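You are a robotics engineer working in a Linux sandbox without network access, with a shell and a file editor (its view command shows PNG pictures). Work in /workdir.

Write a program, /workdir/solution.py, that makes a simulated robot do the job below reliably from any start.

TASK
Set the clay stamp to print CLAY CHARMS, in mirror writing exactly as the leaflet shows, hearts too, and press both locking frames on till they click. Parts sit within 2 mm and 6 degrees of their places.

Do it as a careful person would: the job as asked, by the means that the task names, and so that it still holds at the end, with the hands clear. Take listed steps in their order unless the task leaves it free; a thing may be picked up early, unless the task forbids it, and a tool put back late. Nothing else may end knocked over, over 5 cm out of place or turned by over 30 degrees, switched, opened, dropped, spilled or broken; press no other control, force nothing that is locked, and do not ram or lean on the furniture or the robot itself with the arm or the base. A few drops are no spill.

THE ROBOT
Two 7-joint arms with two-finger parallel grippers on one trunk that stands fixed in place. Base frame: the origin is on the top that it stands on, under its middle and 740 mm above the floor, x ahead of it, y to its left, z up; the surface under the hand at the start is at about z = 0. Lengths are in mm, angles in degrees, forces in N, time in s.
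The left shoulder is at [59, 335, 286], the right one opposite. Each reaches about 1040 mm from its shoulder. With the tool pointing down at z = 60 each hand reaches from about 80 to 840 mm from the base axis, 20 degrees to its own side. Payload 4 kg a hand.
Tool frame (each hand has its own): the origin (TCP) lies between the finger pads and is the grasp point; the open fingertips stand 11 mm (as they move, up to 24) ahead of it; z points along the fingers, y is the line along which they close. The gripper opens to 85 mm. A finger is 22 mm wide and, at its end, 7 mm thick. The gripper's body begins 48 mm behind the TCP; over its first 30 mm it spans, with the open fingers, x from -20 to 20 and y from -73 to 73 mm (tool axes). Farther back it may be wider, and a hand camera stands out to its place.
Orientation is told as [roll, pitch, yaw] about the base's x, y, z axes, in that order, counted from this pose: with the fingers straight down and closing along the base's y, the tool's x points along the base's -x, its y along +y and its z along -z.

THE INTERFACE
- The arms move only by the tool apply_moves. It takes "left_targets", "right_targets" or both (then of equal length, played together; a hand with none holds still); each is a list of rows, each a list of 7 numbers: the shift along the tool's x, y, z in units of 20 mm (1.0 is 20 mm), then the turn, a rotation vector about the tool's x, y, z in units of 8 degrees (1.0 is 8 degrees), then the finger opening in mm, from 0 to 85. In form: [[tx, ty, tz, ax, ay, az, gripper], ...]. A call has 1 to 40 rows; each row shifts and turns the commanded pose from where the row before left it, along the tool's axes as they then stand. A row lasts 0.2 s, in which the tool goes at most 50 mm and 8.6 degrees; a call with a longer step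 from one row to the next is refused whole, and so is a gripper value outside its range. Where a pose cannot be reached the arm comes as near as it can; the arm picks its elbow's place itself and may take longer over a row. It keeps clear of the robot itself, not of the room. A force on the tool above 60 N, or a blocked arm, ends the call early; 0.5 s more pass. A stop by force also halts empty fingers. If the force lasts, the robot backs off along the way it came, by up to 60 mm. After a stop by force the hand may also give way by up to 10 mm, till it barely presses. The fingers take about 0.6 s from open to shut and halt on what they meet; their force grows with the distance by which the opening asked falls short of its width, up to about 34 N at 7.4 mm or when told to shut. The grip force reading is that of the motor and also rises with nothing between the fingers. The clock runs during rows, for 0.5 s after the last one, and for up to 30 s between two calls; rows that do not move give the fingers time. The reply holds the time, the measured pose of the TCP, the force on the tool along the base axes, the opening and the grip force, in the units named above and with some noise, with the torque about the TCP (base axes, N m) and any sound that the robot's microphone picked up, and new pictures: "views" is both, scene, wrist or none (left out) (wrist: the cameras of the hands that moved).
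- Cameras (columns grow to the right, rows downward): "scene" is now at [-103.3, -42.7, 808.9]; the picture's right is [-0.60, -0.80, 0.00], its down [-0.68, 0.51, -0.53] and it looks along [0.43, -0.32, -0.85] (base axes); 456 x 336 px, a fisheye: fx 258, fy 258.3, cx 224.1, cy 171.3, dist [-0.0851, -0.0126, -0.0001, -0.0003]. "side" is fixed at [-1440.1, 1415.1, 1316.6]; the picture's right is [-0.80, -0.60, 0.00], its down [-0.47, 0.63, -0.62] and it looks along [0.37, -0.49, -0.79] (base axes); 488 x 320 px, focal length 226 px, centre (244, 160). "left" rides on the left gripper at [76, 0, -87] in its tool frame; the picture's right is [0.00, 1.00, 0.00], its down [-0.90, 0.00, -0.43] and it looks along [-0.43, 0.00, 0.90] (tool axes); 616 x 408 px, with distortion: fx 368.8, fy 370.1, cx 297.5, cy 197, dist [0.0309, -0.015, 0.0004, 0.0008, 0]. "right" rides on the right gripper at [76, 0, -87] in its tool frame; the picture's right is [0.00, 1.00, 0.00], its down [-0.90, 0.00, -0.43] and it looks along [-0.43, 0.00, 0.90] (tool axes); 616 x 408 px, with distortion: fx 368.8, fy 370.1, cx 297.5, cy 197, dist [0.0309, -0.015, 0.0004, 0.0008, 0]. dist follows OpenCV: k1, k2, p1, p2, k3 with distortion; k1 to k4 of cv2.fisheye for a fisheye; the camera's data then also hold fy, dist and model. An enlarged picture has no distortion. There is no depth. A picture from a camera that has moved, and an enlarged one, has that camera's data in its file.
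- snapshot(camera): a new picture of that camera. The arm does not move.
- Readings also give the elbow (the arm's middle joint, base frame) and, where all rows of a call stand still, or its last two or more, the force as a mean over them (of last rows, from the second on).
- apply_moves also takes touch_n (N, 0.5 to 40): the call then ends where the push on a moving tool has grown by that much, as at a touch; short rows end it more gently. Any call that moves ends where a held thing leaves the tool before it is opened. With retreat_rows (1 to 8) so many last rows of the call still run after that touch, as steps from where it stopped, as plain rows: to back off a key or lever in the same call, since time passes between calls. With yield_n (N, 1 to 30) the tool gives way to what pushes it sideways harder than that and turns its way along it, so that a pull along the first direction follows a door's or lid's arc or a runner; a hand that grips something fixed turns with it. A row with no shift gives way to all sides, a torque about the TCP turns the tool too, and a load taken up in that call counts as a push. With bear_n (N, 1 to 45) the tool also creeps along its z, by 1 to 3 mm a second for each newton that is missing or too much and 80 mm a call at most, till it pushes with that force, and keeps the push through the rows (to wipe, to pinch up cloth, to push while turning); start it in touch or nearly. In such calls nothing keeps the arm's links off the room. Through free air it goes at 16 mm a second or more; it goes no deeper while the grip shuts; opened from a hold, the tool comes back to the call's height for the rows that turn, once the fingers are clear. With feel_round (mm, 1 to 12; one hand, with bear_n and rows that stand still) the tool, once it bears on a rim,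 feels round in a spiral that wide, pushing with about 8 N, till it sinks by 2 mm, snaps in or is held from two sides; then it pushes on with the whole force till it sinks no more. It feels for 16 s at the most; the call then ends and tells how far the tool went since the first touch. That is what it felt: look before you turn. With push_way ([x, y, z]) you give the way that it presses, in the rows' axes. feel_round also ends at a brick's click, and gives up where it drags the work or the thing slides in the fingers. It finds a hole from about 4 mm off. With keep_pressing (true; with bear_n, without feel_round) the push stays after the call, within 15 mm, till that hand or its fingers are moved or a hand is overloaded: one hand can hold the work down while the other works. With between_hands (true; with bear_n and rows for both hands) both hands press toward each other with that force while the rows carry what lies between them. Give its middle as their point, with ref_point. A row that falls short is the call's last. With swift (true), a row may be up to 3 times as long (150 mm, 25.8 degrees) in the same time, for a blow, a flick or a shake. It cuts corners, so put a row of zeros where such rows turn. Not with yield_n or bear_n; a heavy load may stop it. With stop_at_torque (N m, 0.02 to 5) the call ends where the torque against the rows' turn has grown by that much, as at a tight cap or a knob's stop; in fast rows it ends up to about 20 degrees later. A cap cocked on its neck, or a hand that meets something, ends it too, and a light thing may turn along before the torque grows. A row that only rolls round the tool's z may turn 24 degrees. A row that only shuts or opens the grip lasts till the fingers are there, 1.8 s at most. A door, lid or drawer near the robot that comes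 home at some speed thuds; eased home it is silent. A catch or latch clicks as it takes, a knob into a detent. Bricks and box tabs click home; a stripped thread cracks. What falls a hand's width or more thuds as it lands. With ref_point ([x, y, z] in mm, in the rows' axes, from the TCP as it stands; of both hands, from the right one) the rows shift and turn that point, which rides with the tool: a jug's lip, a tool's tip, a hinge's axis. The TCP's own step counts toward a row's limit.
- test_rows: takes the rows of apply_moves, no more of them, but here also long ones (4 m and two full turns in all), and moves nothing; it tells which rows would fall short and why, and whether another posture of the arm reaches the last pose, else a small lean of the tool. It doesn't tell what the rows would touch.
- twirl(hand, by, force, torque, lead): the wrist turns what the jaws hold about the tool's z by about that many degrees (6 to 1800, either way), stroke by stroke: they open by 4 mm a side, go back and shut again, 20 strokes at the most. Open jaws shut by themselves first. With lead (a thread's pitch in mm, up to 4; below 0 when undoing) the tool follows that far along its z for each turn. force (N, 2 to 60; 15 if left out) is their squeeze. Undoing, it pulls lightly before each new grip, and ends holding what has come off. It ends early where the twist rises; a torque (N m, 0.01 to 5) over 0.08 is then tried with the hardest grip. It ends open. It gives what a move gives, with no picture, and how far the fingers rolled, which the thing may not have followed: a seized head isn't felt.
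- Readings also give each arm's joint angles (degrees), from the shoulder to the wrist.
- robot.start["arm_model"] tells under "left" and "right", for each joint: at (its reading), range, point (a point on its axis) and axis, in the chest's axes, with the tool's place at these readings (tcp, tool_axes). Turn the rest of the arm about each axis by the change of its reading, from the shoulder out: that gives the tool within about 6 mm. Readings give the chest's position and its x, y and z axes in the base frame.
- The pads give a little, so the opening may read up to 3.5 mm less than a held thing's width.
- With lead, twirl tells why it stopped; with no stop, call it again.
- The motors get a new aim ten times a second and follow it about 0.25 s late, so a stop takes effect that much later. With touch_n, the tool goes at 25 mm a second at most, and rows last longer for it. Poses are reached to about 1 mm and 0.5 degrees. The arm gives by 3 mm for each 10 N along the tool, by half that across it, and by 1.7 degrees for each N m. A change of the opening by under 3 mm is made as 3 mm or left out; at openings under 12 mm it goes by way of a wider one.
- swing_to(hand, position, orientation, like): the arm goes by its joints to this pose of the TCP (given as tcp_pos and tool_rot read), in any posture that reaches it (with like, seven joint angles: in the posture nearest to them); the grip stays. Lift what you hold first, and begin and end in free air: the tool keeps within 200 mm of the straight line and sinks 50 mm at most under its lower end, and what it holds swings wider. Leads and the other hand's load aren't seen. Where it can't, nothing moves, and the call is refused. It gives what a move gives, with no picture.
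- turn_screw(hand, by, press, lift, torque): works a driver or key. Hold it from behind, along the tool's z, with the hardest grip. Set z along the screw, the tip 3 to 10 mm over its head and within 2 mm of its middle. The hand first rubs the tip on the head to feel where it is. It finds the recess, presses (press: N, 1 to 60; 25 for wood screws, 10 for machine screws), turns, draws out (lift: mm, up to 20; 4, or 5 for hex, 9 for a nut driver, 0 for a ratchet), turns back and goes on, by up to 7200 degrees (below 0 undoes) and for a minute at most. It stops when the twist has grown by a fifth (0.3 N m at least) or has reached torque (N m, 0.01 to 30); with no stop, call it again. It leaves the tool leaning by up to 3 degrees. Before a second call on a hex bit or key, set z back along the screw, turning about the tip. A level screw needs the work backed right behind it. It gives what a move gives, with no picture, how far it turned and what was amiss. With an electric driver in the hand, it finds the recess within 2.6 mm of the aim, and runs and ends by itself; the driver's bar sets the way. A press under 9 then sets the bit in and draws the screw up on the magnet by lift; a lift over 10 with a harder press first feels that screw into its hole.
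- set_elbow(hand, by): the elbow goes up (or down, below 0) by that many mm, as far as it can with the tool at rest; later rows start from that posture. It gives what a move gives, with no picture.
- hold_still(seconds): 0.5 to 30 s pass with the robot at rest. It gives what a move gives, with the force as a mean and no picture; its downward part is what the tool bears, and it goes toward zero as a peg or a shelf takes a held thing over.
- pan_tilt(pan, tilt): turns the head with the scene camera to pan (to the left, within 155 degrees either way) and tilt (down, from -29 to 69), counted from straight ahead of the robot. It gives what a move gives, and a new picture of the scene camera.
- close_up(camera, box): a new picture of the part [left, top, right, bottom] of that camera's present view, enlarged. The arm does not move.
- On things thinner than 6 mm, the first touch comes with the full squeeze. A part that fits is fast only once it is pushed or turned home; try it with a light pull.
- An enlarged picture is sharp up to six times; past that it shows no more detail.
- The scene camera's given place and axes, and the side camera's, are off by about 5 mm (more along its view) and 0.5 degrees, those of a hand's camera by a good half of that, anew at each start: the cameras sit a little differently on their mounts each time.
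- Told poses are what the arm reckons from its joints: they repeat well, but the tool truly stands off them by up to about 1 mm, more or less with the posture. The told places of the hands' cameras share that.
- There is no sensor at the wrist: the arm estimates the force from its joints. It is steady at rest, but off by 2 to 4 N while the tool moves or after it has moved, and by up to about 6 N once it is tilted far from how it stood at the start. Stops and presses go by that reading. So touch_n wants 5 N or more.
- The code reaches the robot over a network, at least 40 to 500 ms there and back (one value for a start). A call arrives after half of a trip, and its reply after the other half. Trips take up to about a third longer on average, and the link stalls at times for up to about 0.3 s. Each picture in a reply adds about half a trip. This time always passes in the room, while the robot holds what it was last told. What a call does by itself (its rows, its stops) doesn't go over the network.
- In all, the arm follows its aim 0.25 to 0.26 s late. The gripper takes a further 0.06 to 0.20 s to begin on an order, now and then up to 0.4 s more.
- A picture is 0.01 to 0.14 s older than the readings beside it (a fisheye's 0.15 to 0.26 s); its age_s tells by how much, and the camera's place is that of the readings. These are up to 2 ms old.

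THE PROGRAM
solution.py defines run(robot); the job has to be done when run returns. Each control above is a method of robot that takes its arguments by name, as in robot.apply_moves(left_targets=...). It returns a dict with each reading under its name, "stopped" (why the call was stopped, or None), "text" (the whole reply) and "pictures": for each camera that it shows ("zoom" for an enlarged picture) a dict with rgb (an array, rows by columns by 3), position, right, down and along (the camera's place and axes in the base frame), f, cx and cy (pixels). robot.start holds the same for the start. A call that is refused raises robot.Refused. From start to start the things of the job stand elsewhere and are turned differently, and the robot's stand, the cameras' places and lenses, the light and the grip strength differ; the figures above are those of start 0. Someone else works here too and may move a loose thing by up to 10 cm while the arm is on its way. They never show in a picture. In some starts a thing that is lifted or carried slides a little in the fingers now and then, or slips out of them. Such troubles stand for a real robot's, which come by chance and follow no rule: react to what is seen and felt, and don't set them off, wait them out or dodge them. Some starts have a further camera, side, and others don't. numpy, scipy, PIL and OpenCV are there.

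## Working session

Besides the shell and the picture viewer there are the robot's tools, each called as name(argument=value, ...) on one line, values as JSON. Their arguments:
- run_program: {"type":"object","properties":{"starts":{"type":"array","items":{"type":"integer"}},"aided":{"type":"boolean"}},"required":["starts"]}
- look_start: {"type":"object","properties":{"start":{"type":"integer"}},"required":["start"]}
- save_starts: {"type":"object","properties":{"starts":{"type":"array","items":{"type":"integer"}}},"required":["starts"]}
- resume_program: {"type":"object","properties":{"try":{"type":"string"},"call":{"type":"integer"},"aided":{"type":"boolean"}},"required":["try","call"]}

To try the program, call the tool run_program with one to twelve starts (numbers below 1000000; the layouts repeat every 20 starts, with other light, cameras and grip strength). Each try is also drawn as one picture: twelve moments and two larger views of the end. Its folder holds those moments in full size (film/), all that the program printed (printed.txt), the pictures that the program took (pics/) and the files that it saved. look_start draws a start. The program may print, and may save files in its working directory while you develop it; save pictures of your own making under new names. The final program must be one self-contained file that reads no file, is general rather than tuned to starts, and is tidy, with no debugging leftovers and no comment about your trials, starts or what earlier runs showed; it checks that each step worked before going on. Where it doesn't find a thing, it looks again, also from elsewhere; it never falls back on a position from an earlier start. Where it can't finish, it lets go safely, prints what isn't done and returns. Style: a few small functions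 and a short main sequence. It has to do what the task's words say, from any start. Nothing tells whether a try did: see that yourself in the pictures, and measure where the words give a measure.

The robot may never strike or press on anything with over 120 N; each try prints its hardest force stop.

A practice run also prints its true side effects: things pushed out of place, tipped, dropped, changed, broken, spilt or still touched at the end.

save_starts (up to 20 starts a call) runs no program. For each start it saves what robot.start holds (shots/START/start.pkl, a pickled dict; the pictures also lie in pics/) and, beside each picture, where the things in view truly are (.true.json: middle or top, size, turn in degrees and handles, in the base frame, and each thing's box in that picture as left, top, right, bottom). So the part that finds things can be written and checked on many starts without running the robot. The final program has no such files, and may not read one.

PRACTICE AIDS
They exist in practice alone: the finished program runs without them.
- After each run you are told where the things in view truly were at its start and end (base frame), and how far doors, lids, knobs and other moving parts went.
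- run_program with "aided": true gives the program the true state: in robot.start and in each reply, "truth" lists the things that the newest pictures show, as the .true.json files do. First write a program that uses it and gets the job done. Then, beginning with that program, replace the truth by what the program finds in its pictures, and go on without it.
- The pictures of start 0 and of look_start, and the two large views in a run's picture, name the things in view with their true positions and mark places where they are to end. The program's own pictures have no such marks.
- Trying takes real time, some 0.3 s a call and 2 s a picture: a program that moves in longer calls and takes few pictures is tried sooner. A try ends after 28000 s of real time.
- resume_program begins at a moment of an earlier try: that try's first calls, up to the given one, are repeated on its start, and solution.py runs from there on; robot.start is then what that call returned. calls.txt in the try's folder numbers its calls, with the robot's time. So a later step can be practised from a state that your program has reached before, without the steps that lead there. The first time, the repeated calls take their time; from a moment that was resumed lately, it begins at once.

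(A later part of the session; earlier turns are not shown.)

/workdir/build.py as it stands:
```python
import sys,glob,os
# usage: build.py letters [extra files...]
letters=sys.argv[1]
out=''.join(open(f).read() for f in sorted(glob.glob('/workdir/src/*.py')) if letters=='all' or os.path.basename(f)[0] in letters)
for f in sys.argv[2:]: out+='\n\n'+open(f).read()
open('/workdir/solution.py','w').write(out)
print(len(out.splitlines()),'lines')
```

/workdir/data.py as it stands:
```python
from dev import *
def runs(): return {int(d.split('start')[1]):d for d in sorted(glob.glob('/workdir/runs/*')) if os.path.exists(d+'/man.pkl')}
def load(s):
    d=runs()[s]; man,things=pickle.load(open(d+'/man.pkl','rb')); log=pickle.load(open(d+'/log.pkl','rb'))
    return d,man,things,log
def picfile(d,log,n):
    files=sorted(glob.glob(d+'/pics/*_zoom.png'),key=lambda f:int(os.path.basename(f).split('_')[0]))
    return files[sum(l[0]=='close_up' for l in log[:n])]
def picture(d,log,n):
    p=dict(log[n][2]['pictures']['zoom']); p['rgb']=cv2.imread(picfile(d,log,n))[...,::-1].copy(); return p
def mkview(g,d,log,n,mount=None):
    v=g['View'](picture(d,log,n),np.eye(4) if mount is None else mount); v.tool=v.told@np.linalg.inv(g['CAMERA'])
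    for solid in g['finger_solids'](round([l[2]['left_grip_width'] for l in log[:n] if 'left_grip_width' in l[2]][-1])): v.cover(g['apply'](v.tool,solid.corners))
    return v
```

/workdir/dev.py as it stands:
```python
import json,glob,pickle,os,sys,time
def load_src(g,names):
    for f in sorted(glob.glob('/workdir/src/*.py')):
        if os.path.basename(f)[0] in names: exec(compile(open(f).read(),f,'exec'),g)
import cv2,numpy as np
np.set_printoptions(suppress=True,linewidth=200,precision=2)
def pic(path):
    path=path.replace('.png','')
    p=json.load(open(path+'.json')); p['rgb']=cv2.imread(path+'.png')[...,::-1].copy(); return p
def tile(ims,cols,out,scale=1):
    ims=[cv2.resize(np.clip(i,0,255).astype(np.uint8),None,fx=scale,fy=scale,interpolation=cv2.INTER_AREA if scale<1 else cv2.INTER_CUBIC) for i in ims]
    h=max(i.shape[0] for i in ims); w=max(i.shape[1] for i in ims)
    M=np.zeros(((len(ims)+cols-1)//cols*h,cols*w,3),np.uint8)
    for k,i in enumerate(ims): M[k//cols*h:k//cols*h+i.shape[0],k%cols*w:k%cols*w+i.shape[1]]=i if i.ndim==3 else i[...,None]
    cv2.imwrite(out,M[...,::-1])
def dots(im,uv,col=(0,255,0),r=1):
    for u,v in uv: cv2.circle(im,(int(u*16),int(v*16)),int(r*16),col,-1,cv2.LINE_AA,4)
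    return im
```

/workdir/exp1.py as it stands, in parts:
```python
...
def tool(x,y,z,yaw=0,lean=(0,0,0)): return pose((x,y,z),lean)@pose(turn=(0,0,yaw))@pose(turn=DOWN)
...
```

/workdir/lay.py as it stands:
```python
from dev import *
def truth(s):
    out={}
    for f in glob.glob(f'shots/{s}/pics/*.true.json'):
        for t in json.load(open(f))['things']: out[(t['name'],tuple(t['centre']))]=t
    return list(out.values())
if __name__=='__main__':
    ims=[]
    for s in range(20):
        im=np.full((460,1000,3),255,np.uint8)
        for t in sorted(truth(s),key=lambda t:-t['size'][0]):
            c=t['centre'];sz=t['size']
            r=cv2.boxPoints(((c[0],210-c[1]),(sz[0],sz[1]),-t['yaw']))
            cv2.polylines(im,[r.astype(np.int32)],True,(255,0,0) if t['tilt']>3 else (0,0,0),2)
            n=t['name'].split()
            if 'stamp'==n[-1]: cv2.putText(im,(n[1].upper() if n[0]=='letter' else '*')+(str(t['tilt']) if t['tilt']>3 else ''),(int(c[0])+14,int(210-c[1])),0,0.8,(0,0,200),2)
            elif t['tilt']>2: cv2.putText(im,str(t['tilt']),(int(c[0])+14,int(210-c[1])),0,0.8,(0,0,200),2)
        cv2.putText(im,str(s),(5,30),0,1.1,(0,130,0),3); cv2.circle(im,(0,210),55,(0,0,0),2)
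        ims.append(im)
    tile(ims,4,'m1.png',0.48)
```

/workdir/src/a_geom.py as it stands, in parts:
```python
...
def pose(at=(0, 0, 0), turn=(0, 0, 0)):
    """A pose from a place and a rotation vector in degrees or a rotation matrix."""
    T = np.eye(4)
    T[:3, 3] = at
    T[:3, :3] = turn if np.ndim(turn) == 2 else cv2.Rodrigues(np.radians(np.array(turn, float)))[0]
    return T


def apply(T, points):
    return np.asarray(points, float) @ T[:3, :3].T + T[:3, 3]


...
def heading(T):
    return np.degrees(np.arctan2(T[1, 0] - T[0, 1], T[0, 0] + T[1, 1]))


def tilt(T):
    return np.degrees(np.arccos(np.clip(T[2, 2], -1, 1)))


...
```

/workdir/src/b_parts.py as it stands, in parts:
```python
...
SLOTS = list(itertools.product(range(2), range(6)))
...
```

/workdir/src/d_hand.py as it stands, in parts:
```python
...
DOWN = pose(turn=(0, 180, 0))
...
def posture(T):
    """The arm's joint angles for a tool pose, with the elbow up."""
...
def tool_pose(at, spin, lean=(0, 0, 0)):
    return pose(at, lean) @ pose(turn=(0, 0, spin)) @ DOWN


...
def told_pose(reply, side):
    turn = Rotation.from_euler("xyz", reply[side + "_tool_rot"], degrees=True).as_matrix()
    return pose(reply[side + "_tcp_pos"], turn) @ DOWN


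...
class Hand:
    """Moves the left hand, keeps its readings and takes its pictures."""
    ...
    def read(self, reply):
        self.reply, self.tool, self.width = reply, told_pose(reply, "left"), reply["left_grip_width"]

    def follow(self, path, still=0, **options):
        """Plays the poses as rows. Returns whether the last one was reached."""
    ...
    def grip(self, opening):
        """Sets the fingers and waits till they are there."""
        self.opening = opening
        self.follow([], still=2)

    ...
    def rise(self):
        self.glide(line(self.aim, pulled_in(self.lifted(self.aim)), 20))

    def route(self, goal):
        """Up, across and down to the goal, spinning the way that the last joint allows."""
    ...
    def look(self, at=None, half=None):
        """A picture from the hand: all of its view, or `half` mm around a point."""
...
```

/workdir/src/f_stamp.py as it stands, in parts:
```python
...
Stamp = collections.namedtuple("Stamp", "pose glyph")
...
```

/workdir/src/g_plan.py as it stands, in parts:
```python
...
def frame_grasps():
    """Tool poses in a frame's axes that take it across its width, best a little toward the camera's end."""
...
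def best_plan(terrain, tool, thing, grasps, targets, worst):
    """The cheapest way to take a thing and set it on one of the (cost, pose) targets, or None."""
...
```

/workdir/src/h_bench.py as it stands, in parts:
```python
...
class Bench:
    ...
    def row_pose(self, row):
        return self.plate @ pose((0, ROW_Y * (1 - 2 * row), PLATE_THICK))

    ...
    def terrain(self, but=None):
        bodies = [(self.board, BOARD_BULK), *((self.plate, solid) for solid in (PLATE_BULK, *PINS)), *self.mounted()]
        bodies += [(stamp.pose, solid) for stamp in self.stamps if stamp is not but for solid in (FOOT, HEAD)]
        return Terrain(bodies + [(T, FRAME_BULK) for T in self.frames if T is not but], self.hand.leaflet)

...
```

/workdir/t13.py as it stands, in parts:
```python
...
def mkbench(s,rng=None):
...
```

```bash
cd /workdir && cat > t16.py <<'E'
from data import *
load_src(globals(),'abcdefghi')
d=sys.argv[1]; log=pickle.load(open(d+'/log.pkl','rb'))
for n in range(int(sys.argv[2]),int(sys.argv[3])+1):
    name,k,o=log[n]
    if 'left_tcp_pos' in o: print(n,name,len(k.get('left_targets',[])),o['left_tcp_pos'],o['left_tool_rot'],o['left_ft_force'],o['left_grip_width'],o['stopped'])
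    else: print(n,name)
E
python t16.py runs/010_start0 44 57; python t16.py runs/010_start0 80 91; python - <<'E'
import pickle
log=pickle.load(open('/workdir/runs/010_start0/log.pkl','rb'))
print(log[49][2]['text']); print(log[49][1])
E
```

```text
44 apply_moves 16 [496.2, -39.3, 124.2] [0.2, 0.2, -179.7] [-0.5, 2.6, 0.6] 18.7 None
45 close_up
46 apply_moves 6 [530.2, -64.8, 96.8] [0.1, 0.2, -179.7] [0.2, 2.7, -0.4] 18.7 None
47 close_up
48 apply_moves 2 [529.9, -64.7, 95.3] [0.1, 0.2, -179.7] [0.2, 2.3, -0.4] 18.7 None
49 apply_moves 11 [529.9, -65.1, 63.1] [0.1, 0.1, -179.7] [-0.4, 1.5, 0.3] 18.7 stopped in row 11 (left hand): the force on the tool changed by as much as was asked; the commanded pose now lies on the row's line, as far along as the tool got
50 apply_moves 5 [529.3, -65.6, 94.6] [0.1, 0.7, 179.8] [0.8, 2.5, -1.2] 18.7 None
51 close_up
52 apply_moves 2 [529.3, -65.7, 94.7] [0.1, 0.7, 179.8] [0.8, 2.5, -1.1] 18.7 None
53 apply_moves 11 [529.1, -65.3, 54.7] [-0.1, 0.4, -179.8] [-0.7, 2.9, 3.0] 18.7 None
54 apply_moves 2 [529.1, -65.0, 53.2] [-0.2, 0.4, -179.8] [-1.4, 3.4, -1.2] 26.8 None
55 apply_moves 3 [529.4, -65.4, 82.2] [-0.1, 0.4, -179.8] [-0.1, 1.4, -0.4] 26.8 None
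56 apply_moves 5 [504.6, -65.3, 96.4] [-0.1, 0.4, -179.8] [0.4, 0.5, -1.1] 26.8 None
57 close_up
80 apply_moves 6 [500.8, -66.1, 93.4] [-0.1, 0.2, -0.2] [-0.3, 2.4, -0.2] 18.7 None
81 close_up
82 apply_moves 2 [502.1, -65.9, 92.3] [-0.1, 0.2, -0.2] [0.3, 1.9, 0.0] 18.7 None
83 apply_moves 11 [501.6, -65.6, 61.6] [-0.1, 0.2, -0.2] [-1.9, 2.4, 1.2] 18.7 stopped in row 11 (left hand): the force on the tool changed by as much as was asked; the commanded pose now lies on the row's line, as far along as the tool got
84 apply_moves 5 [502.7, -65.6, 94.0] [-0.1, 0.2, -0.2] [-1.4, 2.0, -1.9] 18.7 None
85 close_up
86 apply_moves 2 [502.7, -65.6, 94.0] [-0.1, 0.2, -0.2] [-1.3, 2.1, -1.8] 18.7 None
87 apply_moves 11 [502.2, -65.9, 61.8] [0.1, 0.0, -0.1] [-0.2, 1.6, 1.2] 18.7 stopped in row 11 (left hand): the force on the tool changed by as much as was asked; the commanded pose now lies on the row's line, as far along as the tool got
88 apply_moves 5 [502.4, -65.1, 94.0] [-0.3, 0.3, -0.1] [-0.7, 1.4, -1.7] 18.7 None
89 close_up
90 apply_moves 2 [502.3, -65.1, 94.1] [-0.3, 0.3, -0.1] [-0.6, 1.4, -1.8] 18.7 None
91 apply_moves 11 [501.7, -65.4, 61.8] [-0.1, 0.2, 0.0] [0.1, 2.6, 0.1] 18.7 stopped in row 11 (left hand): the force on the tool changed by as much as was asked; the commanded pose now lies on the row's line, as far along as the tool got
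t: 103.7
left_tcp_pos: [529.9, -65.1, 63.1]
left_tool_rot: [0.1, 0.1, -179.7]
left_ft_force: [-0.4, 1.5, 0.3]
left_wrist_torque: [-0.19, 0.28, 0.19]
left_grip_width: 18.7
left_gripper_force: 34.0
left_joint angles: [35.2, 55.0, -10.3, 65.7, 9.7, 60.0, -46.2]
left_elbow: [344.0, 137.0, 527.9]
right_tcp_pos: [628.7, -227.1, 918.0]
right_tool_rot: [84.8, -53.8, -73.5]
right_ft_force: [1.3, -5.3, 1.7]
right_wrist_torque: [0.03, 0.13, 1.18]
right_grip_width: 85.1
right_gripper_force: 0.2
right_joint angles: [-3.4, 8.5, -17.3, 34.2, 2.0, 50.7, 145.0]
right_elbow: [120.0, -339.1, 702.1]
left joints allow a turn about the tool's z of: [250.0, -160.0]
chest position: [0.0, 0.2, 285.7]
chest axes: [[1.0, 0.0, 0.0], [0.0, 1.0, 0.0], [0.0, 0.0, 1.0]]
head pan, tilt: [-37.0, 57.8]
stopped in row 11 (left hand): the force on the tool changed by as much as was asked; the commanded pose now lies on the row's line, as far along as the tool got
{'left_targets': [[-0.0017440032828119456, 0.0002755664450084794, 0.1882957730273233, 0.00014212074590946007, 0.0003440623886826638, 0.0002431721055301796, 0.0], [-0.0017530396212009692, 0.00027936231566343394, 0.18829568352210443, 0.00014212074590945999, 0.0003440623886826662, 0.00024317210553018246, 0.0], [-0.0017620758263774405, 0.00028315849134727953, 0.18829559350745412, 0.00014212074590946004, 0.0003440623886826662, 0.00024317210553018222, 0.0], [-0.0017711118983299913, 0.0002869549720436737, 0.1882955029833731, 0.00014212074590945996, 0.00034406238868266067, 0.000243172105530186, 0.0], [-0.0017801478370188307, 0.0002907517577426688, 0.18829541194985921, 0.00014212074590946, 0.00034406238868267157, 0.00024317210553018056, 0.0], [-0.0017891836423927997, 0.0002945488484257908, 0.18829532040691532, 0.00014212074590946018, 0.00034406238868266436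, 0.00024317210553018444, 0.0], [-0.0017982193144462145, 0.0002983462440802498, 0.18829522835454285, 0.00014212074590946023, 0.00034406238868267037, 0.0002431721055301807, 0.0], [-0.001807254853105178, 0.000302143944691835, 0.1882951357927393, 0.0001421207459094596, 0.0003440623886826615, 0.00024317210553018252, 0.0], [-0.0018162902583696906, 0.0003059419502456251, 0.18829504272150643, 0.00014212074590945985, 0.00034406238868266284, 0.00024317210553018143, 0.0], [-0.001825325530188593, 0.00030974026072456696, 0.18829494914084463, 0.00014212074590946028, 0.0003440623886826652, 0.0002431721055301816, 0.0], [-0.0018343606685220948, 0.00031353887611587086, 0.1882948550507532, 0.00014212074590945993, 0.0003440623886826622, 0.0002431721055301775, 0.0]], 'views': 'none', 'touch_n': 12}
```

```bash
cd /workdir && for s in 0 17 19; do echo == $s; grep -E "lower|TROUBLE|short|SOUND" runs/010_start$s/detail.txt | cut -c1-170 | awk '{ if ($4=="lower") printf "%s %s; ", $1,$7; else print "\n" $0}'; echo; done
```

```text
== 0
#49 9.5; #53 0.8; #68 1.1; #83 9.0; #87 9.4; #91 9.3; 
#91 p38 178s TROUBLE in insert a stamp won't go into its pocket
#127 0.6; #144 -0.1; #161 0.3; #178 0.9; #196 7.7; #200 0.8; #217 1.0; #234 -1.6; #251 8.9; #255 9.4; #259 8.1; 
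#259 p92 493s TROUBLE in insert a stamp won't go into its pocket
#288 9.3; #292 9.1; #296 9.7; 
#296 p105 574s TROUBLE in insert a stamp won't go into its pocket
#323 8.7; #327 9.1; #331 9.8; 
#331 p116 647s TROUBLE in insert a stamp won't go into its pocket

== 17
#47 6.3; #51 -0.1; #66 0.3; #81 0.9; #98 -0.4; #115 2.7; #132 7.7; #136 7.9; #140 7.2; 
#140 p51 223s TROUBLE in insert a stamp won't go into its pocket

#168 p66 272s TROUBLE in set_stamp a stamp is not where it was
#193 -0.4; #208 0.3; #221 0.0; #240 8.5; #244 0.2; #261 0.5; #278 7.1; #282 1.1; #297 0.3; #310 0.2; #329 1.3; #346 0.5; #362 0.2; #377 8.5; #381 -0.0; #398 0.6; 
== 19
#47 -0.2; #62 -0.1; #77 0.9; #94 1.0; 
#102 p41 207s TROUBLE in set_stamp a stamp is not where it was
#132 0.9; 
#146 p60 314s    short: left hand out of reach, approached as far as the arm can: row 13 (row 13: joint 6, 7 at its end (1 is at the shoulder); short by 11.0 mm and 7.0 d

#146 p60 314s TROUBLE in look_at_plate a pose was out of reach

#171 p69 374s    short: left hand out of reach, approached as far as the arm can: row 13 (row 13: joint 6, 7 at its end (1 is at the shoulder); short by 11.0 mm and 8.0 d

#171 p69 374s TROUBLE in look_at_plate a pose was out of reach

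#196 p77 434s    short: left hand out of reach, approached as far as the arm can: row 13 (row 13: joint 6, 7 at its end (1 is at the shoulder); short by 11.0 mm and 7.0 d

#196 p77 434s TROUBLE in look_at_plate a pose was out of reach
```

```bash
cd /workdir && sed -n '80,86p' runs/010_start0/calls.txt | cut -c1-200; cat > exp/e1.py <<'E'
def run(robot):
    hand=Hand(robot); hand.opening=0
    print(hand.tool[:3,3])
    t=hand.reply['t']
    hand.follow([],still=5,bear_n=8,feel_round=2)
    print(hand.tool[:3,3],hand.reply['t']-t,hand.reply['left_ft_force'],hand.reply['stopped']); print(hand.reply['text'].split('head pan')[1])
    hand.aim=hand.tool
    hand.grip(27); hand.rise()
    hand.look()
E
python build.py abcd exp/e1.py
```

```text
80 160.4 s apply_moves
81 160.7 s close_up
82 162.0 s apply_moves
83 165.1 s apply_moves
84 166.9 s apply_moves
85 167.2 s close_up
86 168.6 s apply_moves
517 lines
```

resume_program(try="010_start0", call=83)

```text
start 0: the program ran to its end; ended at 187 s after 4 calls; force stops 0; side effects: none; picture: runs/011_start0/film.png
truly, at the start (base frame, mm): steel stamp plate middle [470.0, -40.0, 22.0], turned -180.0 degrees; heart stamp middle [694.0, 41.0, 23.0], turned -82.0 degrees; letter c stamp middle [290.0, 147.0, 10.0], turned 149.0 degrees; letter l stamp middle [122.0, -9.0, 23.0], turned 156.0 degrees; letter a stamp middle [605.0, 52.0, 23.0], turned 2.0 degrees; letter y stamp middle [747.0, -132.0, 23.0], turned -66.0 degrees; heart stamp middle [365.0, 119.0, 23.0], turned -111.0 degrees; letter c stamp middle [201.0, -92.0, 23.0], turned 50.0 degrees; letter h stamp middle [839.0, 18.0, 23.0], turned -67.0 degrees; letter a stamp middle [646.0, -122.0, 23.0], turned -77.0 degrees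; letter r stamp middle [168.0, 21.0, 23.0], turned 29.0 degrees; letter m stamp middle [683.0, -3.0, 23.0], turned 125.0 degrees; letter s stamp middle [183.0, 65.0, 23.0], turned -50.0 degrees; locking frame middle [470.0, -145.0, 14.0], turned -180.0 degrees; locking frame middle [491.0, 60.0, 14.0], turned -10.0 degrees; stamp ware board middle [470.0, -30.0, 5.0], turned -180.0 degrees
truly, at the end (base frame, mm): steel stamp plate middle [470.0, -40.0, 22.0], turned -180.0 degrees; heart stamp middle [694.0, 41.0, 23.0], turned -82.0 degrees; letter c stamp middle [290.0, 147.0, 10.0], turned 149.0 degrees; letter l stamp middle [122.0, -9.0, 23.0], turned 156.0 degrees; letter a stamp middle [605.0, 52.0, 23.0], turned 2.0 degrees; letter y stamp middle [505.0, -66.0, 31.0], turned 179.0 degrees; heart stamp middle [529.0, -66.0, 31.0], turned -180.0 degrees; letter c stamp middle [201.0, -92.0, 23.0], turned 50.0 degrees; letter h stamp middle [839.0, 18.0, 23.0], turned -67.0 degrees; letter a stamp middle [646.0, -122.0, 23.0], turned -77.0 degrees; letter r stamp middle [168.0, 21.0, 23.0], turned 29.0 degrees; letter s stamp middle [183.0, 65.0, 23.0], turned -50.0 degrees; locking frame middle [470.0, -145.0, 14.0], turned -180.0 degrees; locking frame middle [491.0, 60.0, 14.0], turned -10.0 degrees; stamp ware board middle [470.0, -30.0, 5.0], turned -180.0 degrees; letter e stamp middle [690.0, -100.0, 23.0], turned 171.0 degrees
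[501.6 -65.8  61.7]
[501.3 -65.6  53.6] 18.200000000000017 [1.7, 1.3, 6.3] None
, tilt: [-37.0, 57.8]
```

```bash
cd /workdir && sed -n '/#98 /,/#146 /p' runs/010_start19/detail.txt | cut -c1-250; python t16.py runs/010_start19 140 146; sed -n '/#164 /,/#193 /p' runs/010_start17/detail.txt | cut -c1-250
```

```text
#98 p39 199s seated True q0.84
#98 p39 199s plan_stamp (0, 3) None direct=False cost 1.2 open 32 lean 1 -> (308.1 -41.9 23.3 h120.0 t101.5)
#102 p41 207s examine 2 None q0.43
#102 p41 207s TROUBLE in set_stamp a stamp is not where it was
#112 p46 227s examine 1 None q0.42
#113 p47 227s examine 1 None q0.41
#115 p48 238s examine 1 (None, '(400.0 159.7 14.2 h-163.3 t101.4)') q0.83
#117 p49 244s examine 1 None q0.38
#118 p50 244s examine 1 (None, '(865.7 405.8 9.3 h0.2 t73.3)') q0.49
#119 p51 244s examine 1 None q0.41
#120 p52 244s examine 1 None q0.40
#121 p53 244s examine 1 None q0.30
#121 p53 244s survey plate (469.5 -37.3 9.0 h-180.0 t0.0) stamps C(122,46) C(123,-55) T(250,-98) *(186,-86) S(211,60) R(335,35) A(624,-15) M(597,28) H(782,39) E(690,-97) None(400,160) None(866,406) frames ['(469.4 72.6 8.8 h0.1 t0.4)', '(378.0 -170.9
#121 p53 244s plan_stamp (0, 3) None direct=False cost 2.4 open 32 lean 41 -> (462.8 176.3 3.5 h150.0 t18.0)
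#125 p55 265s examine 2 (None, '(400.5 161.4 14.9 h-163.4 t101.8)') q0.80
#125 p55 265s plan_stamp (0, 3) None direct=False cost 2.2 open 32 lean 42 -> (462.8 176.3 3.5 h150.0 t18.0)
#128 p55 274s take width 20.0 force [2.8, -1.7, 2.1]
#130 p56 279s measure_load [ 0.7 -0.3 -0.4 -0.7  0.1  0. ] q0.79
#132 p56 285s lower high by 0.9 force [1.3, -0.6, 5.1]
#134 p56 289s plan_stamp (0, 3) None direct=False cost 0.1 open 32 lean 0 -> (465.0 180.0 0.0 h150.0 t0.0)
#138 p58 295s examine 2 ('L', '(462.3 174.9 0.0 h-29.7 t0.0)') q0.85
#138 p58 295s plan_stamp (0, 3) L direct=True cost 0.6 open 31 lean 0 -> (457.7 -63.3 17.0 h-180.0 t0.0)
#142 p60 303s examine 2 ('L', '(462.2 174.8 0.0 h-29.8 t0.0)') q0.85
#142 p60 303s plan_stamp (0, 3) L direct=True cost 0.5 open 31 lean 0 -> (457.7 -63.3 17.0 h-180.0 t0.0)
#145 p60 310s take width 18.8 force [1.2, -0.2, 0.4]
#146 p60 314s    short: left hand out of reach, approached as far as the arm can: row 13 (row 13: joint 6, 7 at its end (1 is at the shoulder); short by 11.0 mm and 7.0 degrees)
140 close_up
141 apply_moves 5 [466.2, 173.1, 82.6] [-0.1, 0.0, 150.3] [1.2, 0.0, 1.9] 32.0 None
142 close_up
143 apply_moves 4 [465.3, 172.5, 72.9] [0.0, 0.0, 150.3] [1.2, 1.1, 0.2] 32.0 None
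144 apply_moves 9 [465.2, 172.1, 38.2] [0.0, 0.0, 150.2] [1.2, -0.3, 0.3] 32.0 None
145 apply_moves 2 [465.5, 172.4, 38.5] [-0.1, 0.0, 150.3] [1.2, -0.2, 0.4] 18.8 None
146 apply_moves 27 [456.6, 88.4, 108.5] [0.1, 0.1, 90.3] [1.5, -0.2, 2.4] 18.8 None
#164 p64 257s examine 1 None q0.42
#164 p64 257s survey plate (471.0 -40.9 9.0 h-179.7 t0.0) stamps C(195,-84) T(251,-101) S(125,116) None(326,127) A(626,-100) M(626,54) H(835,30) E(691,-101) C(314,-36) frames ['(470.6 69.3 8.8 h0.2 t0.4)', '(471.2 -146.6 8.7 h-0.3 t0.9)'] leaflet [ 6
#164 p64 257s plan_stamp (0, 4) C direct=True cost 0.5 open 31 lean 0 -> (435.9 -67.1 17.0 h-179.7 t0.0)
#168 p66 272s examine 2 None q0.44
#168 p66 272s TROUBLE in set_stamp a stamp is not where it was
#178 p71 286s examine 1 ('C', '(287.9 -127.2 9.0 h-110.7 t0.0)') q0.86
#180 p72 291s examine 1 (None, '(304.8 -194.1 14.2 h23.0 t101.2)') q0.88
#180 p72 291s survey plate (470.5 -40.9 9.0 h-179.8 t0.0) stamps C(195,-84) T(251,-101) S(125,116) None(326,127) A(626,-100) M(626,54) H(835,30) E(691,-101) C(288,-127) None(305,-194) frames ['(470.6 -145.8 8.8 h0.2 t0.5)', '(469.4 69.2 9.0 h0.1 t0.6
#180 p72 291s plan_stamp (0, 4) C direct=True cost 0.7 open 31 lean 0 -> (435.3 -67.0 17.0 h-179.8 t0.0)
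#184 p74 298s examine 2 ('C', '(287.3 -126.9 9.0 h-110.8 t0.0)') q0.82
#184 p74 298s plan_stamp (0, 4) C direct=True cost 0.6 open 26 lean 0 -> (435.3 -67.0 17.0 h-179.8 t0.0)
#187 p74 304s take width 19.2 force [-1.2, -0.7, 2.1]
#189 p75 307s refit_plate [ 0.2 -0.8 -0.   0.1] q0.86
#191 p76 310s measure_load [ 1.3 -0.2  0.1  0.1  0.3 -0. ] q0.91
#191 p76 310s refit_plate [-0.1 -0.1 -0.1  0. ] q0.81
#193 p76 313s lower high by -0.4 force [-2.1, 0.2, 3.0]
```

```bash
cd /workdir && cat > t17.py <<'E'
from data import *
load_src(globals(),'abcdefghi')
d=sys.argv[1]; log=pickle.load(open(d+'/log.pkl','rb'))
for n in range(int(sys.argv[2]),int(sys.argv[3])+1):
    name,k,o=log[n]
    if 'left_tcp_pos' in o: print(n,len(k.get('left_targets',[])),np.round(o['left_tcp_pos']),np.round(o['left_tool_rot']),np.round(o['left_joint angles']),posture(told_pose(o,'left')).round(),np.round(o['left_elbow']))
if len(sys.argv)>4: print(log[0][2]['arm_model']['left']['range'])
E
python t17.py runs/010_start19 121 150 1; python - <<'E'
import pickle
log=pickle.load(open('/workdir/runs/010_start19/log.pkl','rb'))
print(log[146][2]['text'].split('head pan')[1])
E
```

```text
122 35 [389. 193. 100.] [ -0. -42. -73.] [-41.  40. -39. 137. -75.  18. -23.] [-11.  32.   0. 138. -84.  42. -15.] [255. 509. 613.]
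124 5 [384. 213.  83.] [ -0. -42. -73.] [-44.  43. -38. 138. -75.  18. -18.] [-16.  36.   0. 139. -85.  42.  -9.] [259. 532. 597.]
126 5 [386. 208.  55.] [ -0. -42. -73.] [-45.  51. -41. 138. -94.  11.   3.] [-15.  42.   0. 139. -92.  42.   0.] [284. 564. 555.]
127 9 [392. 186.  28.] [ -0. -42. -73.] [ -33.   52.  -29.  137. -112.   20.   20.] [ -10.   47.    0.  138. -102.   42.    7.] [335. 514. 546.]
128 2 [392. 186.  28.] [ -0. -42. -73.] [ -33.   52.  -29.  138. -112.   20.   20.] [ -10.   47.    0.  138. -102.   42.    7.] [335. 514. 546.]
129 19 [456. 167.  89.] [   0.   42. -119.] [  27.   50.  -35.  105. -114.  -78.   20.] [  50.   44.    0.  105.   48.   59. -146.] [350. 189. 557.]
131 2 [458. 167.  90.] [   0.   42. -120.] [  26.   50.  -36.  104. -114.  -78.   20.] [  50.   44.    0.  104.   47.   59. -145.] [353. 195. 556.]
132 15 [458. 166.  32.] [   0.   42. -120.] [  28.   57.  -33.  104. -110.  -75.   15.] [  50.   51.    0.  104.   51.   54. -152.] [373. 170. 517.]
133 2 [458. 166.  32.] [   0.   42. -120.] [  28.   57.  -33.  104. -110.  -75.   15.] [  50.   51.    0.  104.   51.   54. -152.] [373. 170. 517.]
134 4 [457. 167.  83.] [   0.   42. -120.] [  26.   51.  -35.  105. -114.  -77.   20.] [  50.   45.    0.  105.   48.   58. -146.] [352. 192. 555.]
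135 11 [443. 141.  98.] [   0.    0. -120.] [ -10.   46.  -58.  106. -132.  -56.   50.] [ 27.  32.   0. 107.   0.  41. -87.] [355. 388. 580.]
137 5 [462. 176.  82.] [   0.    0. -120.] [ -14.   48.  -56.  106. -130.  -55.   54.] [ 22.  34.   0. 107.   0.  39. -82.] [359. 412. 570.]
139 17 [430. 192.  98.] [ -0.   0. 150.] [ -24.   56.  -76.  112. -118.  -67.  131.] [ 21.  29.   0. 113.   0.  38.   8.] [374. 478. 524.]
141 5 [466. 173.  83.] [ -0.   0. 150.] [ -19.   60.  -74.  105. -117.  -69.  134.] [ 22.  34.   0. 106.   0.  40.   8.] [398. 460. 501.]
143 4 [465. 172.  73.] [  0.   0. 150.] [ -19.   61.  -73.  106. -116.  -68.  133.] [ 22.  35.   0. 107.   0.  38.   8.] [401. 459. 496.]
144 9 [465. 172.  38.] [  0.   0. 150.] [ -18.   64.  -69.  107. -112.  -65.  130.] [ 22.  39.   0. 108.   0.  33.   8.] [414. 454. 477.]
145 2 [466. 172.  38.] [ -0.   0. 150.] [ -18.   64.  -69.  107. -112.  -65.  130.] [ 22.  39.   0. 108.   0.  33.   8.] [414. 454. 478.]
146 27 [457.  88. 108.] [ 0.  0. 90.] [  -3.   93. -117.   98.  -91. -117.  175.] [32. 35.  0. 99. -0. 47. 58.] [479. 365. 270.]
147 13 [466. 173.  97.] [ -0.   0. 150.] [ -20.   80.  -99.  104. -102.  -96.  124.] [ 22.  33.   0. 105.   0.  42.   8.] [444. 483. 366.]
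148 15 [467. 173.  38.] [ -0.   0. 150.] [-20.  85. -94. 107. -96. -93. 123.] [ 22.  39.   0. 108.   0.  33.   8.] [449. 485. 326.]
149 2 [467. 173.  38.] [ -0.   0. 150.] [-20.  85. -94. 107. -96. -93. 123.] [ 22.  39.   0. 108.   0.  33.   8.] [449. 485. 326.]
150 4 [466. 173.  83.] [ -0.   0. 150.] [ -20.   81.  -98.  105. -101.  -95.  124.] [ 22.  34.   0. 106.   0.  40.   8.] [445. 484. 357.]
[[-175.0, 175.0], [-126.0, 126.0], [-175.0, 175.0], [2.0, 145.0], [-175.0, 175.0], [-117.0, 117.0], [-175.0, 175.0]]
, tilt: [-8.4, 68.8]
```

```bash
cd /workdir && cat > t18.py <<'E'
from data import *
load_src(globals(),'abcdefghi')
for d in sys.argv[1:]:
    log=pickle.load(open(d+'/log.pkl','rb')); out=[]; last=None
    for n,(name,k,o) in enumerate(log):
        if 'left_tcp_pos' in o and len(k.get('left_targets',[]))>12 or name in('set_elbow','swing_to','start'):
            q=np.array(o['left_joint angles']); p=posture(told_pose(o,'left'))
            out.append('%d:%d,%d/%d'%(n,q[2],q[5],p[5]))
    print(d,' '.join(out))
E
python t18.py runs/010_start0 runs/010_start17 runs/010_start19
```

```text
runs/010_start0 0:-38,78/78 1:-38,78/78 3:6,72/74 11:6,57/57 13:-16,58/57 15:-39,62/56 17:-9,75/75 37:6,38/38 44:-10,61/61 58:-37,42/44 65:-40,5/22 68:-32,-4/22 78:-47,65/56 92:-22,47/46 97:3,58/59 109:4,58/58 115:-22,45/44 122:-45,64/56 139:-2,60/61 149:-9,33/33 156:-1,60/61 173:-50,66/57 183:10,86/87 191:-12,61/61 212:-10,61/61 222:-22,76/75 229:-12,61/61 239:-4,34/34 246:-59,70/56 260:-2,31/31 265:0,79/80 283:-55,68/56 297:0,30/31 302:3,72/73 318:-52,67/57 332:4,30/30
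runs/010_start17 0:-38,82/81 1:-38,82/81 3:4,72/73 11:3,56/57 13:-18,58/57 15:-40,63/57 17:-10,76/76 35:-21,73/73 42:-7,61/61 56:-35,46/48 63:-37,7/21 66:-31,0/20 76:-43,63/56 93:-3,61/61 103:12,45/44 110:-1,61/61 120:16,47/47 127:-1,61/61 141:17,44/43 142:15,36/36 146:6,57/58 158:6,58/58 165:17,48/47 170:9,80/82 181:15,56/56 188:-2,60/61 198:-25,27/25 205:-42,47/39 208:-37,40/32 211:-5,51/52 218:33,50/63 221:32,45/59 235:-49,65/56 249:-33,40/38 256:-44,57/46 266:-16,63/62 273:-49,65/56 287:-19,58/57 294:-38,57/51 297:-35,52/44 307:-62,66/79 310:-60,63/75 317:-17,49/48 324:-49,66/57 351:4,64/64 359:-9,23/27 362:-18,13/23 365:-5,63/64 386:10,47/47 393:-12,61/61
runs/010_start19 0:-30,68/67 1:-30,68/67 3:13,72/73 11:15,57/56 13:-7,56/57 15:-30,59/56 17:0,76/76 59:17,32/36 62:17,25/29 65:-23,54/52 72:-7,61/61 99:-30,28/26 104:-3,59/59 116:-5,58/58 122:-38,18/41 129:-35,-78/59 132:-32,-74/54 139:-76,-67/38 146:-116,-116/46 147:-99,-96/41 148:-94,-93/33 152:-86,-93/82 164:-95,-89/38 171:-117,-117/46 172:-99,-96/42 173:-94,-92/33 177:-88,-93/73 189:-97,-91/37 196:-117,-117/46 197:-99,-96/42 198:-94,-92/32
```

```bash
cd /workdir && cat > exp/e2.py <<'E'
def show(hand,tag):
    print(tag,hand.reply['t'],np.round(hand.tool[:3,3],1),np.round(hand.reply['left_joint angles']),posture(hand.tool).round(),np.round(hand.reply['left_elbow']),hand.reply['stopped'],hand.reply['text'].split('head pan')[1][22:200])
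def run(robot):
    hand=Hand(robot); hand.opening=32
    show(hand,'start')
    hand.read(robot.set_elbow(hand='left',by=300)); show(hand,'elbow')
    hand.read(robot.set_elbow(hand='left',by=300)); show(hand,'elbow')
    hand.follow([],still=1); show(hand,'still')
    path=hand.route(tool_pose((456,167,89),-119,(0,0,0))@pose(turn=(0,42,0)))
    for i in range(0,len(path),5):
        hand.follow(path[i:i+5]); show(hand,'go')
        if abs(hand.reply['left_joint angles'][2])>18: hand.read(robot.set_elbow(hand='left',by=300)); show(hand,'elbow')
    path=hand.route(tool_pose((470,-40,89),0))
    for i in range(0,len(path),8):
        hand.follow(path[i:i+8]); show(hand,'go')
        if abs(hand.reply['left_joint angles'][2])>18: hand.read(robot.set_elbow(hand='left',by=300)); show(hand,'elbow')
E
python build.py abcd exp/e2.py
```

```text
524 lines
```

resume_program(try="010_start19", call=122)

```text
start 19: the program ran to its end; ended at 298 s after 18 calls; force stops 0; side effects: none; picture: runs/012_start19/film.png
truly, at the start (base frame, mm): steel stamp plate middle [471.0, -37.0, 22.0], turned -180.0 degrees; heart stamp middle [683.0, -45.0, 23.0], turned -147.0 degrees; letter c stamp middle [124.0, 47.0, 23.0], turned 160.0 degrees; letter l stamp middle [319.0, 152.0, 12.0], turned 11.0 degrees; letter a stamp middle [501.0, -119.0, 23.0], turned 165.0 degrees; letter y stamp middle [747.0, -57.0, 23.0], turned 97.0 degrees; letter c stamp middle [125.0, -54.0, 23.0], turned -43.0 degrees; letter h stamp middle [783.0, 40.0, 23.0], turned -126.0 degrees; letter a stamp middle [626.0, -15.0, 23.0], turned 105.0 degrees; letter r stamp middle [336.0, 35.0, 23.0], turned 169.0 degrees; letter m stamp middle [599.0, 28.0, 23.0], turned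 7.0 degrees; letter s stamp middle [212.0, 61.0, 23.0], turned -151.0 degrees; locking frame middle [380.0, -170.0, 14.0], turned 18.0 degrees; locking frame middle [471.0, 73.0, 14.0], turned -180.0 degrees; stamp ware board middle [471.0, -27.0, 5.0], turned -180.0 degrees; letter t stamp middle [251.0, -97.0, 23.0], turned -6.0 degrees
truly, at the end (base frame, mm): steel stamp plate middle [471.0, -37.0, 22.0], turned -180.0 degrees; heart stamp middle [529.0, -63.0, 31.0], turned -180.0 degrees; letter c stamp middle [124.0, 47.0, 23.0], turned 160.0 degrees; letter l stamp middle [397.0, 173.0, 12.0], turned 17.0 degrees; letter y stamp middle [506.0, -63.0, 31.0], turned -180.0 degrees; letter c stamp middle [125.0, -54.0, 23.0], turned -43.0 degrees; letter a stamp middle [626.0, -15.0, 23.0], turned 105.0 degrees; letter m stamp middle [599.0, 28.0, 23.0], turned 7.0 degrees; letter s stamp middle [212.0, 61.0, 23.0], turned -151.0 degrees; locking frame middle [380.0, -170.0, 14.0], turned 18.0 degrees; locking frame middle [471.0, 73.0, 14.0], turned -180.0 degrees; stamp ware board middle [471.0, -27.0, 5.0], turned -180.0 degrees; letter e stamp middle [691.0, -97.0, 23.0], turned 171.0 degrees; letter t stamp middle [251.0, -97.0, 23.0], turned -6.0 degrees
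start 262.7 [389.  193.3  99.8] [-41.  40. -39. 137. -75.  18. -23.] [-11.  32.   0. 138. -84.  42. -15.] [255. 509. 613.] None 
elbow 264.8 [389.1 193.6  99.7] [-21.  33. -11. 138. -82.  36. -16.] [-11.  32.   0. 138. -84.  42. -15.] [271. 418. 639.] None 
elbow 266.1 [389.1 193.7  99.7] [-21.  33. -11. 138. -82.  36. -16.] [-11.  32.   0. 138. -84.  42. -15.] [271. 418. 639.] None 
still 267.2 [389.1 193.7  99.7] [-21.  33. -11. 138. -82.  36. -16.] [-11.  32.   0. 138. -84.  42. -15.] [271. 418. 639.] None 
go 269.2 [406.7 187.1  97.3] [ -1.  24. -11. 136. -74.  14. -32.] [  8.  23.   0. 136. -78.  18. -29.] [229. 339. 671.] None 
go 271.4 [434.3 175.9  92.8] [ 72.  36.  49. 124. -20.  22. -89.] [  38.   29.    0.  122.   43.   29. -152.] [143.  96. 626.] None 
elbow 274.2 [434.2 175.8  92.4] [  55.   30.   24.  123.   20.   22. -129.] [  38.   29.    0.  122.   44.   29. -152.] [184. 161. 650.] None 
go 276.1 [456.3 167.2  89.2] [  67.   46.   27.  106.   28.   48. -129.] [  50.   44.    0.  104.   47.   59. -145.] [185.  52. 575.] None 
elbow 277.6 [456.5 167.1  89.1] [  63.   45.   20.  106.   34.   50. -134.] [  50.   44.    0.  104.   47.   59. -145.] [203.  67. 582.] None 
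go 278.7 [456.4 167.1  89.2] [  63.   45.   20.  106.   34.   50. -134.] [  50.   44.    0.  104.   47.   59. -145.] [202.  67. 582.] None 
elbow 280.3 [456.5 167.   89.3] [  56.   44.   11.  105.   40.   54. -140.] [  50.   44.    0.  104.   47.   59. -145.] [227.  88. 587.] None 
go 282.9 [459.1 127.4  91.5] [ 46.  42.  -4. 100.  41.  59. -93.] [ 49.  43.   0.  99.  39.  58. -91.] [262. 130. 596.] None 
go 285.6 [462.2  76.5  89.1] [ 33.  45. -23.  94.  44.  63. -33.] [ 47.  42.   0.  93.  28.  56. -21.] [310. 176. 587.] None 
elbow 287.1 [462.3  76.9  89.4] [ 36.  44. -18.  94.  40.  61. -31.] [ 47.  42.   0.  93.  28.  55. -21.] [297. 166. 592.] None 
go 289.7 [465.2  24.2  88.3] [ 24.  48. -36.  88.  43.  64.  29.] [45. 43.  0. 88. 16. 54. 50.] [347. 207. 568.] None 
elbow 291.8 [465.5  24.5  88.4] [39. 43. -9. 88. 23. 55. 44.] [45. 43.  0. 88. 16. 54. 50.] [286. 153. 594.] None 
go 294.3 [469.8 -26.9  88. ] [ 26.  49. -30.  81.  29.  59. 101.] [ 43.  45.   0.  81.   3.  55. 120.] [345. 198. 565.] None 
elbow 296.2 [468.8 -27.2  88.3] [ 37.  45. -10.  82.  12.  55. 114.] [ 43.  45.   0.  81.   3.  54. 120.] [302. 156. 583.] None 
go 297.9 [470.1 -40.3  88.7] [ 33.  47. -16.  80.  14.  55. 128.] [ 43.  46.   0.  80.   0.  55. 137.] [317. 168. 576.] None
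```

```bash
cd /workdir && cat > t19.py <<'E'
from t13 import *
for s in range(20):
    b=mkbench(s); b.stamps=[x for x in b.stamps if x.glyph in 'ET']+[Stamp(pose((250,-100,9)),'T'),Stamp(pose((690,-100,9)),'E')]; b.filled=set(SLOTS); out=[]
    for row in (0,1):
        if not b.frames: break
        F=min(b.frames,key=lambda T:T[1,3]); t0=time.time()
        plan=best_plan(b.terrain(but=F),b.hand.aim,F,frame_grasps(),[(0,b.row_pose(row)@pose(turn=(0,0,a))) for a in (0,180)],3)
        out.append('%s h%.0f %s'%(F[:2,3],heading(F),plan and '%.1f at %s lean %.0f'%(plan.cost,apply(plan.grasp.pose,(0,0,20))[0].round(),tilt(plan.grasp.pose@DOWN))))
        b.frames=[T for T in b.frames if T is not F]; b.locked.add(row)
    print(s,' | '.join(out))
E
python t19.py
```

```text
0 [ 470. -145.] h-180 0.1 at -10.0 lean 0 | [491.  60.] h-10 0.1 at 10.0 lean 0
1 [ 437. -177.] h165 0.2 at -10.0 lean 0 | [470.  67.] h-180 0.1 at -10.0 lean 0
2 [ 535. -184.] h158 0.2 at -10.0 lean 0 | [470.  70.] h-180 0.1 at -10.0 lean 0
3 [ 462. -155.] h8 0.1 at 10.0 lean 0 | [520.  70.] h-180 0.1 at -10.0 lean 0
4 [ 475. -189.] h156 0.2 at -10.0 lean 0 | [470.  70.] h-180 0.1 at -10.0 lean 0
5 [ 440. -185.] h53 0.3 at 10.0 lean 0 | [471.  74.] h-179 0.1 at -10.0 lean 0
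6 [ 470. -145.] h-180 0.1 at -10.0 lean 0 | [470.  70.] h-180 0.1 at -10.0 lean 0
7 [ 470. -145.] h-180 0.1 at -10.0 lean 0 | [470.  70.] h-180 0.1 at -10.0 lean 0
8 [ 535. -168.] h-178 0.1 at -10.0 lean 0 | [470.  70.] h-180 0.1 at -10.0 lean 0
9 [ 429. -138.] h0 0.1 at 10.0 lean 0 | [470.  70.] h-180 0.1 at -10.0 lean 0
10 [ 482. -157.] h-13 0.1 at 10.0 lean 0 | [470.  70.] h-180 0.1 at -10.0 lean 0
11 [ 456. -179.] h-166 0.1 at -10.0 lean 0 | [470.  70.] h-180 0.1 at -10.0 lean 0
12 [ 470. -145.] h-180 0.1 at -10.0 lean 0 | [470.  70.] h-180 0.1 at -10.0 lean 0
13 [ 469. -181.] h136 0.2 at -10.0 lean 0 | [470.  70.] h-180 0.1 at -10.0 lean 0
14 [ 470. -145.] h-180 0.5 at -20.0 lean 0 | [470.  70.] h-180 0.1 at -10.0 lean 0
15 [ 408. -189.] h-54 0.3 at 10.0 lean 0 | [470.  70.] h-180 0.1 at -10.0 lean 0
16 [ 543. -166.] h154 0.2 at -10.0 lean 0 | [470.  68.] h-179 0.1 at -10.0 lean 0
17 [ 470. -145.] h-180 0.1 at -10.0 lean 0 | [470.  70.] h-180 0.1 at -10.0 lean 0
18 [ 574. -178.] h-31 0.7 at 9.0 lean 8 | [520.  70.] h-180 0.2 at -10.0 lean 0
19 [ 380. -170.] h18 0.2 at 10.0 lean 0 | [471.  73.] h-180 0.1 at -10.0 lean 0
```

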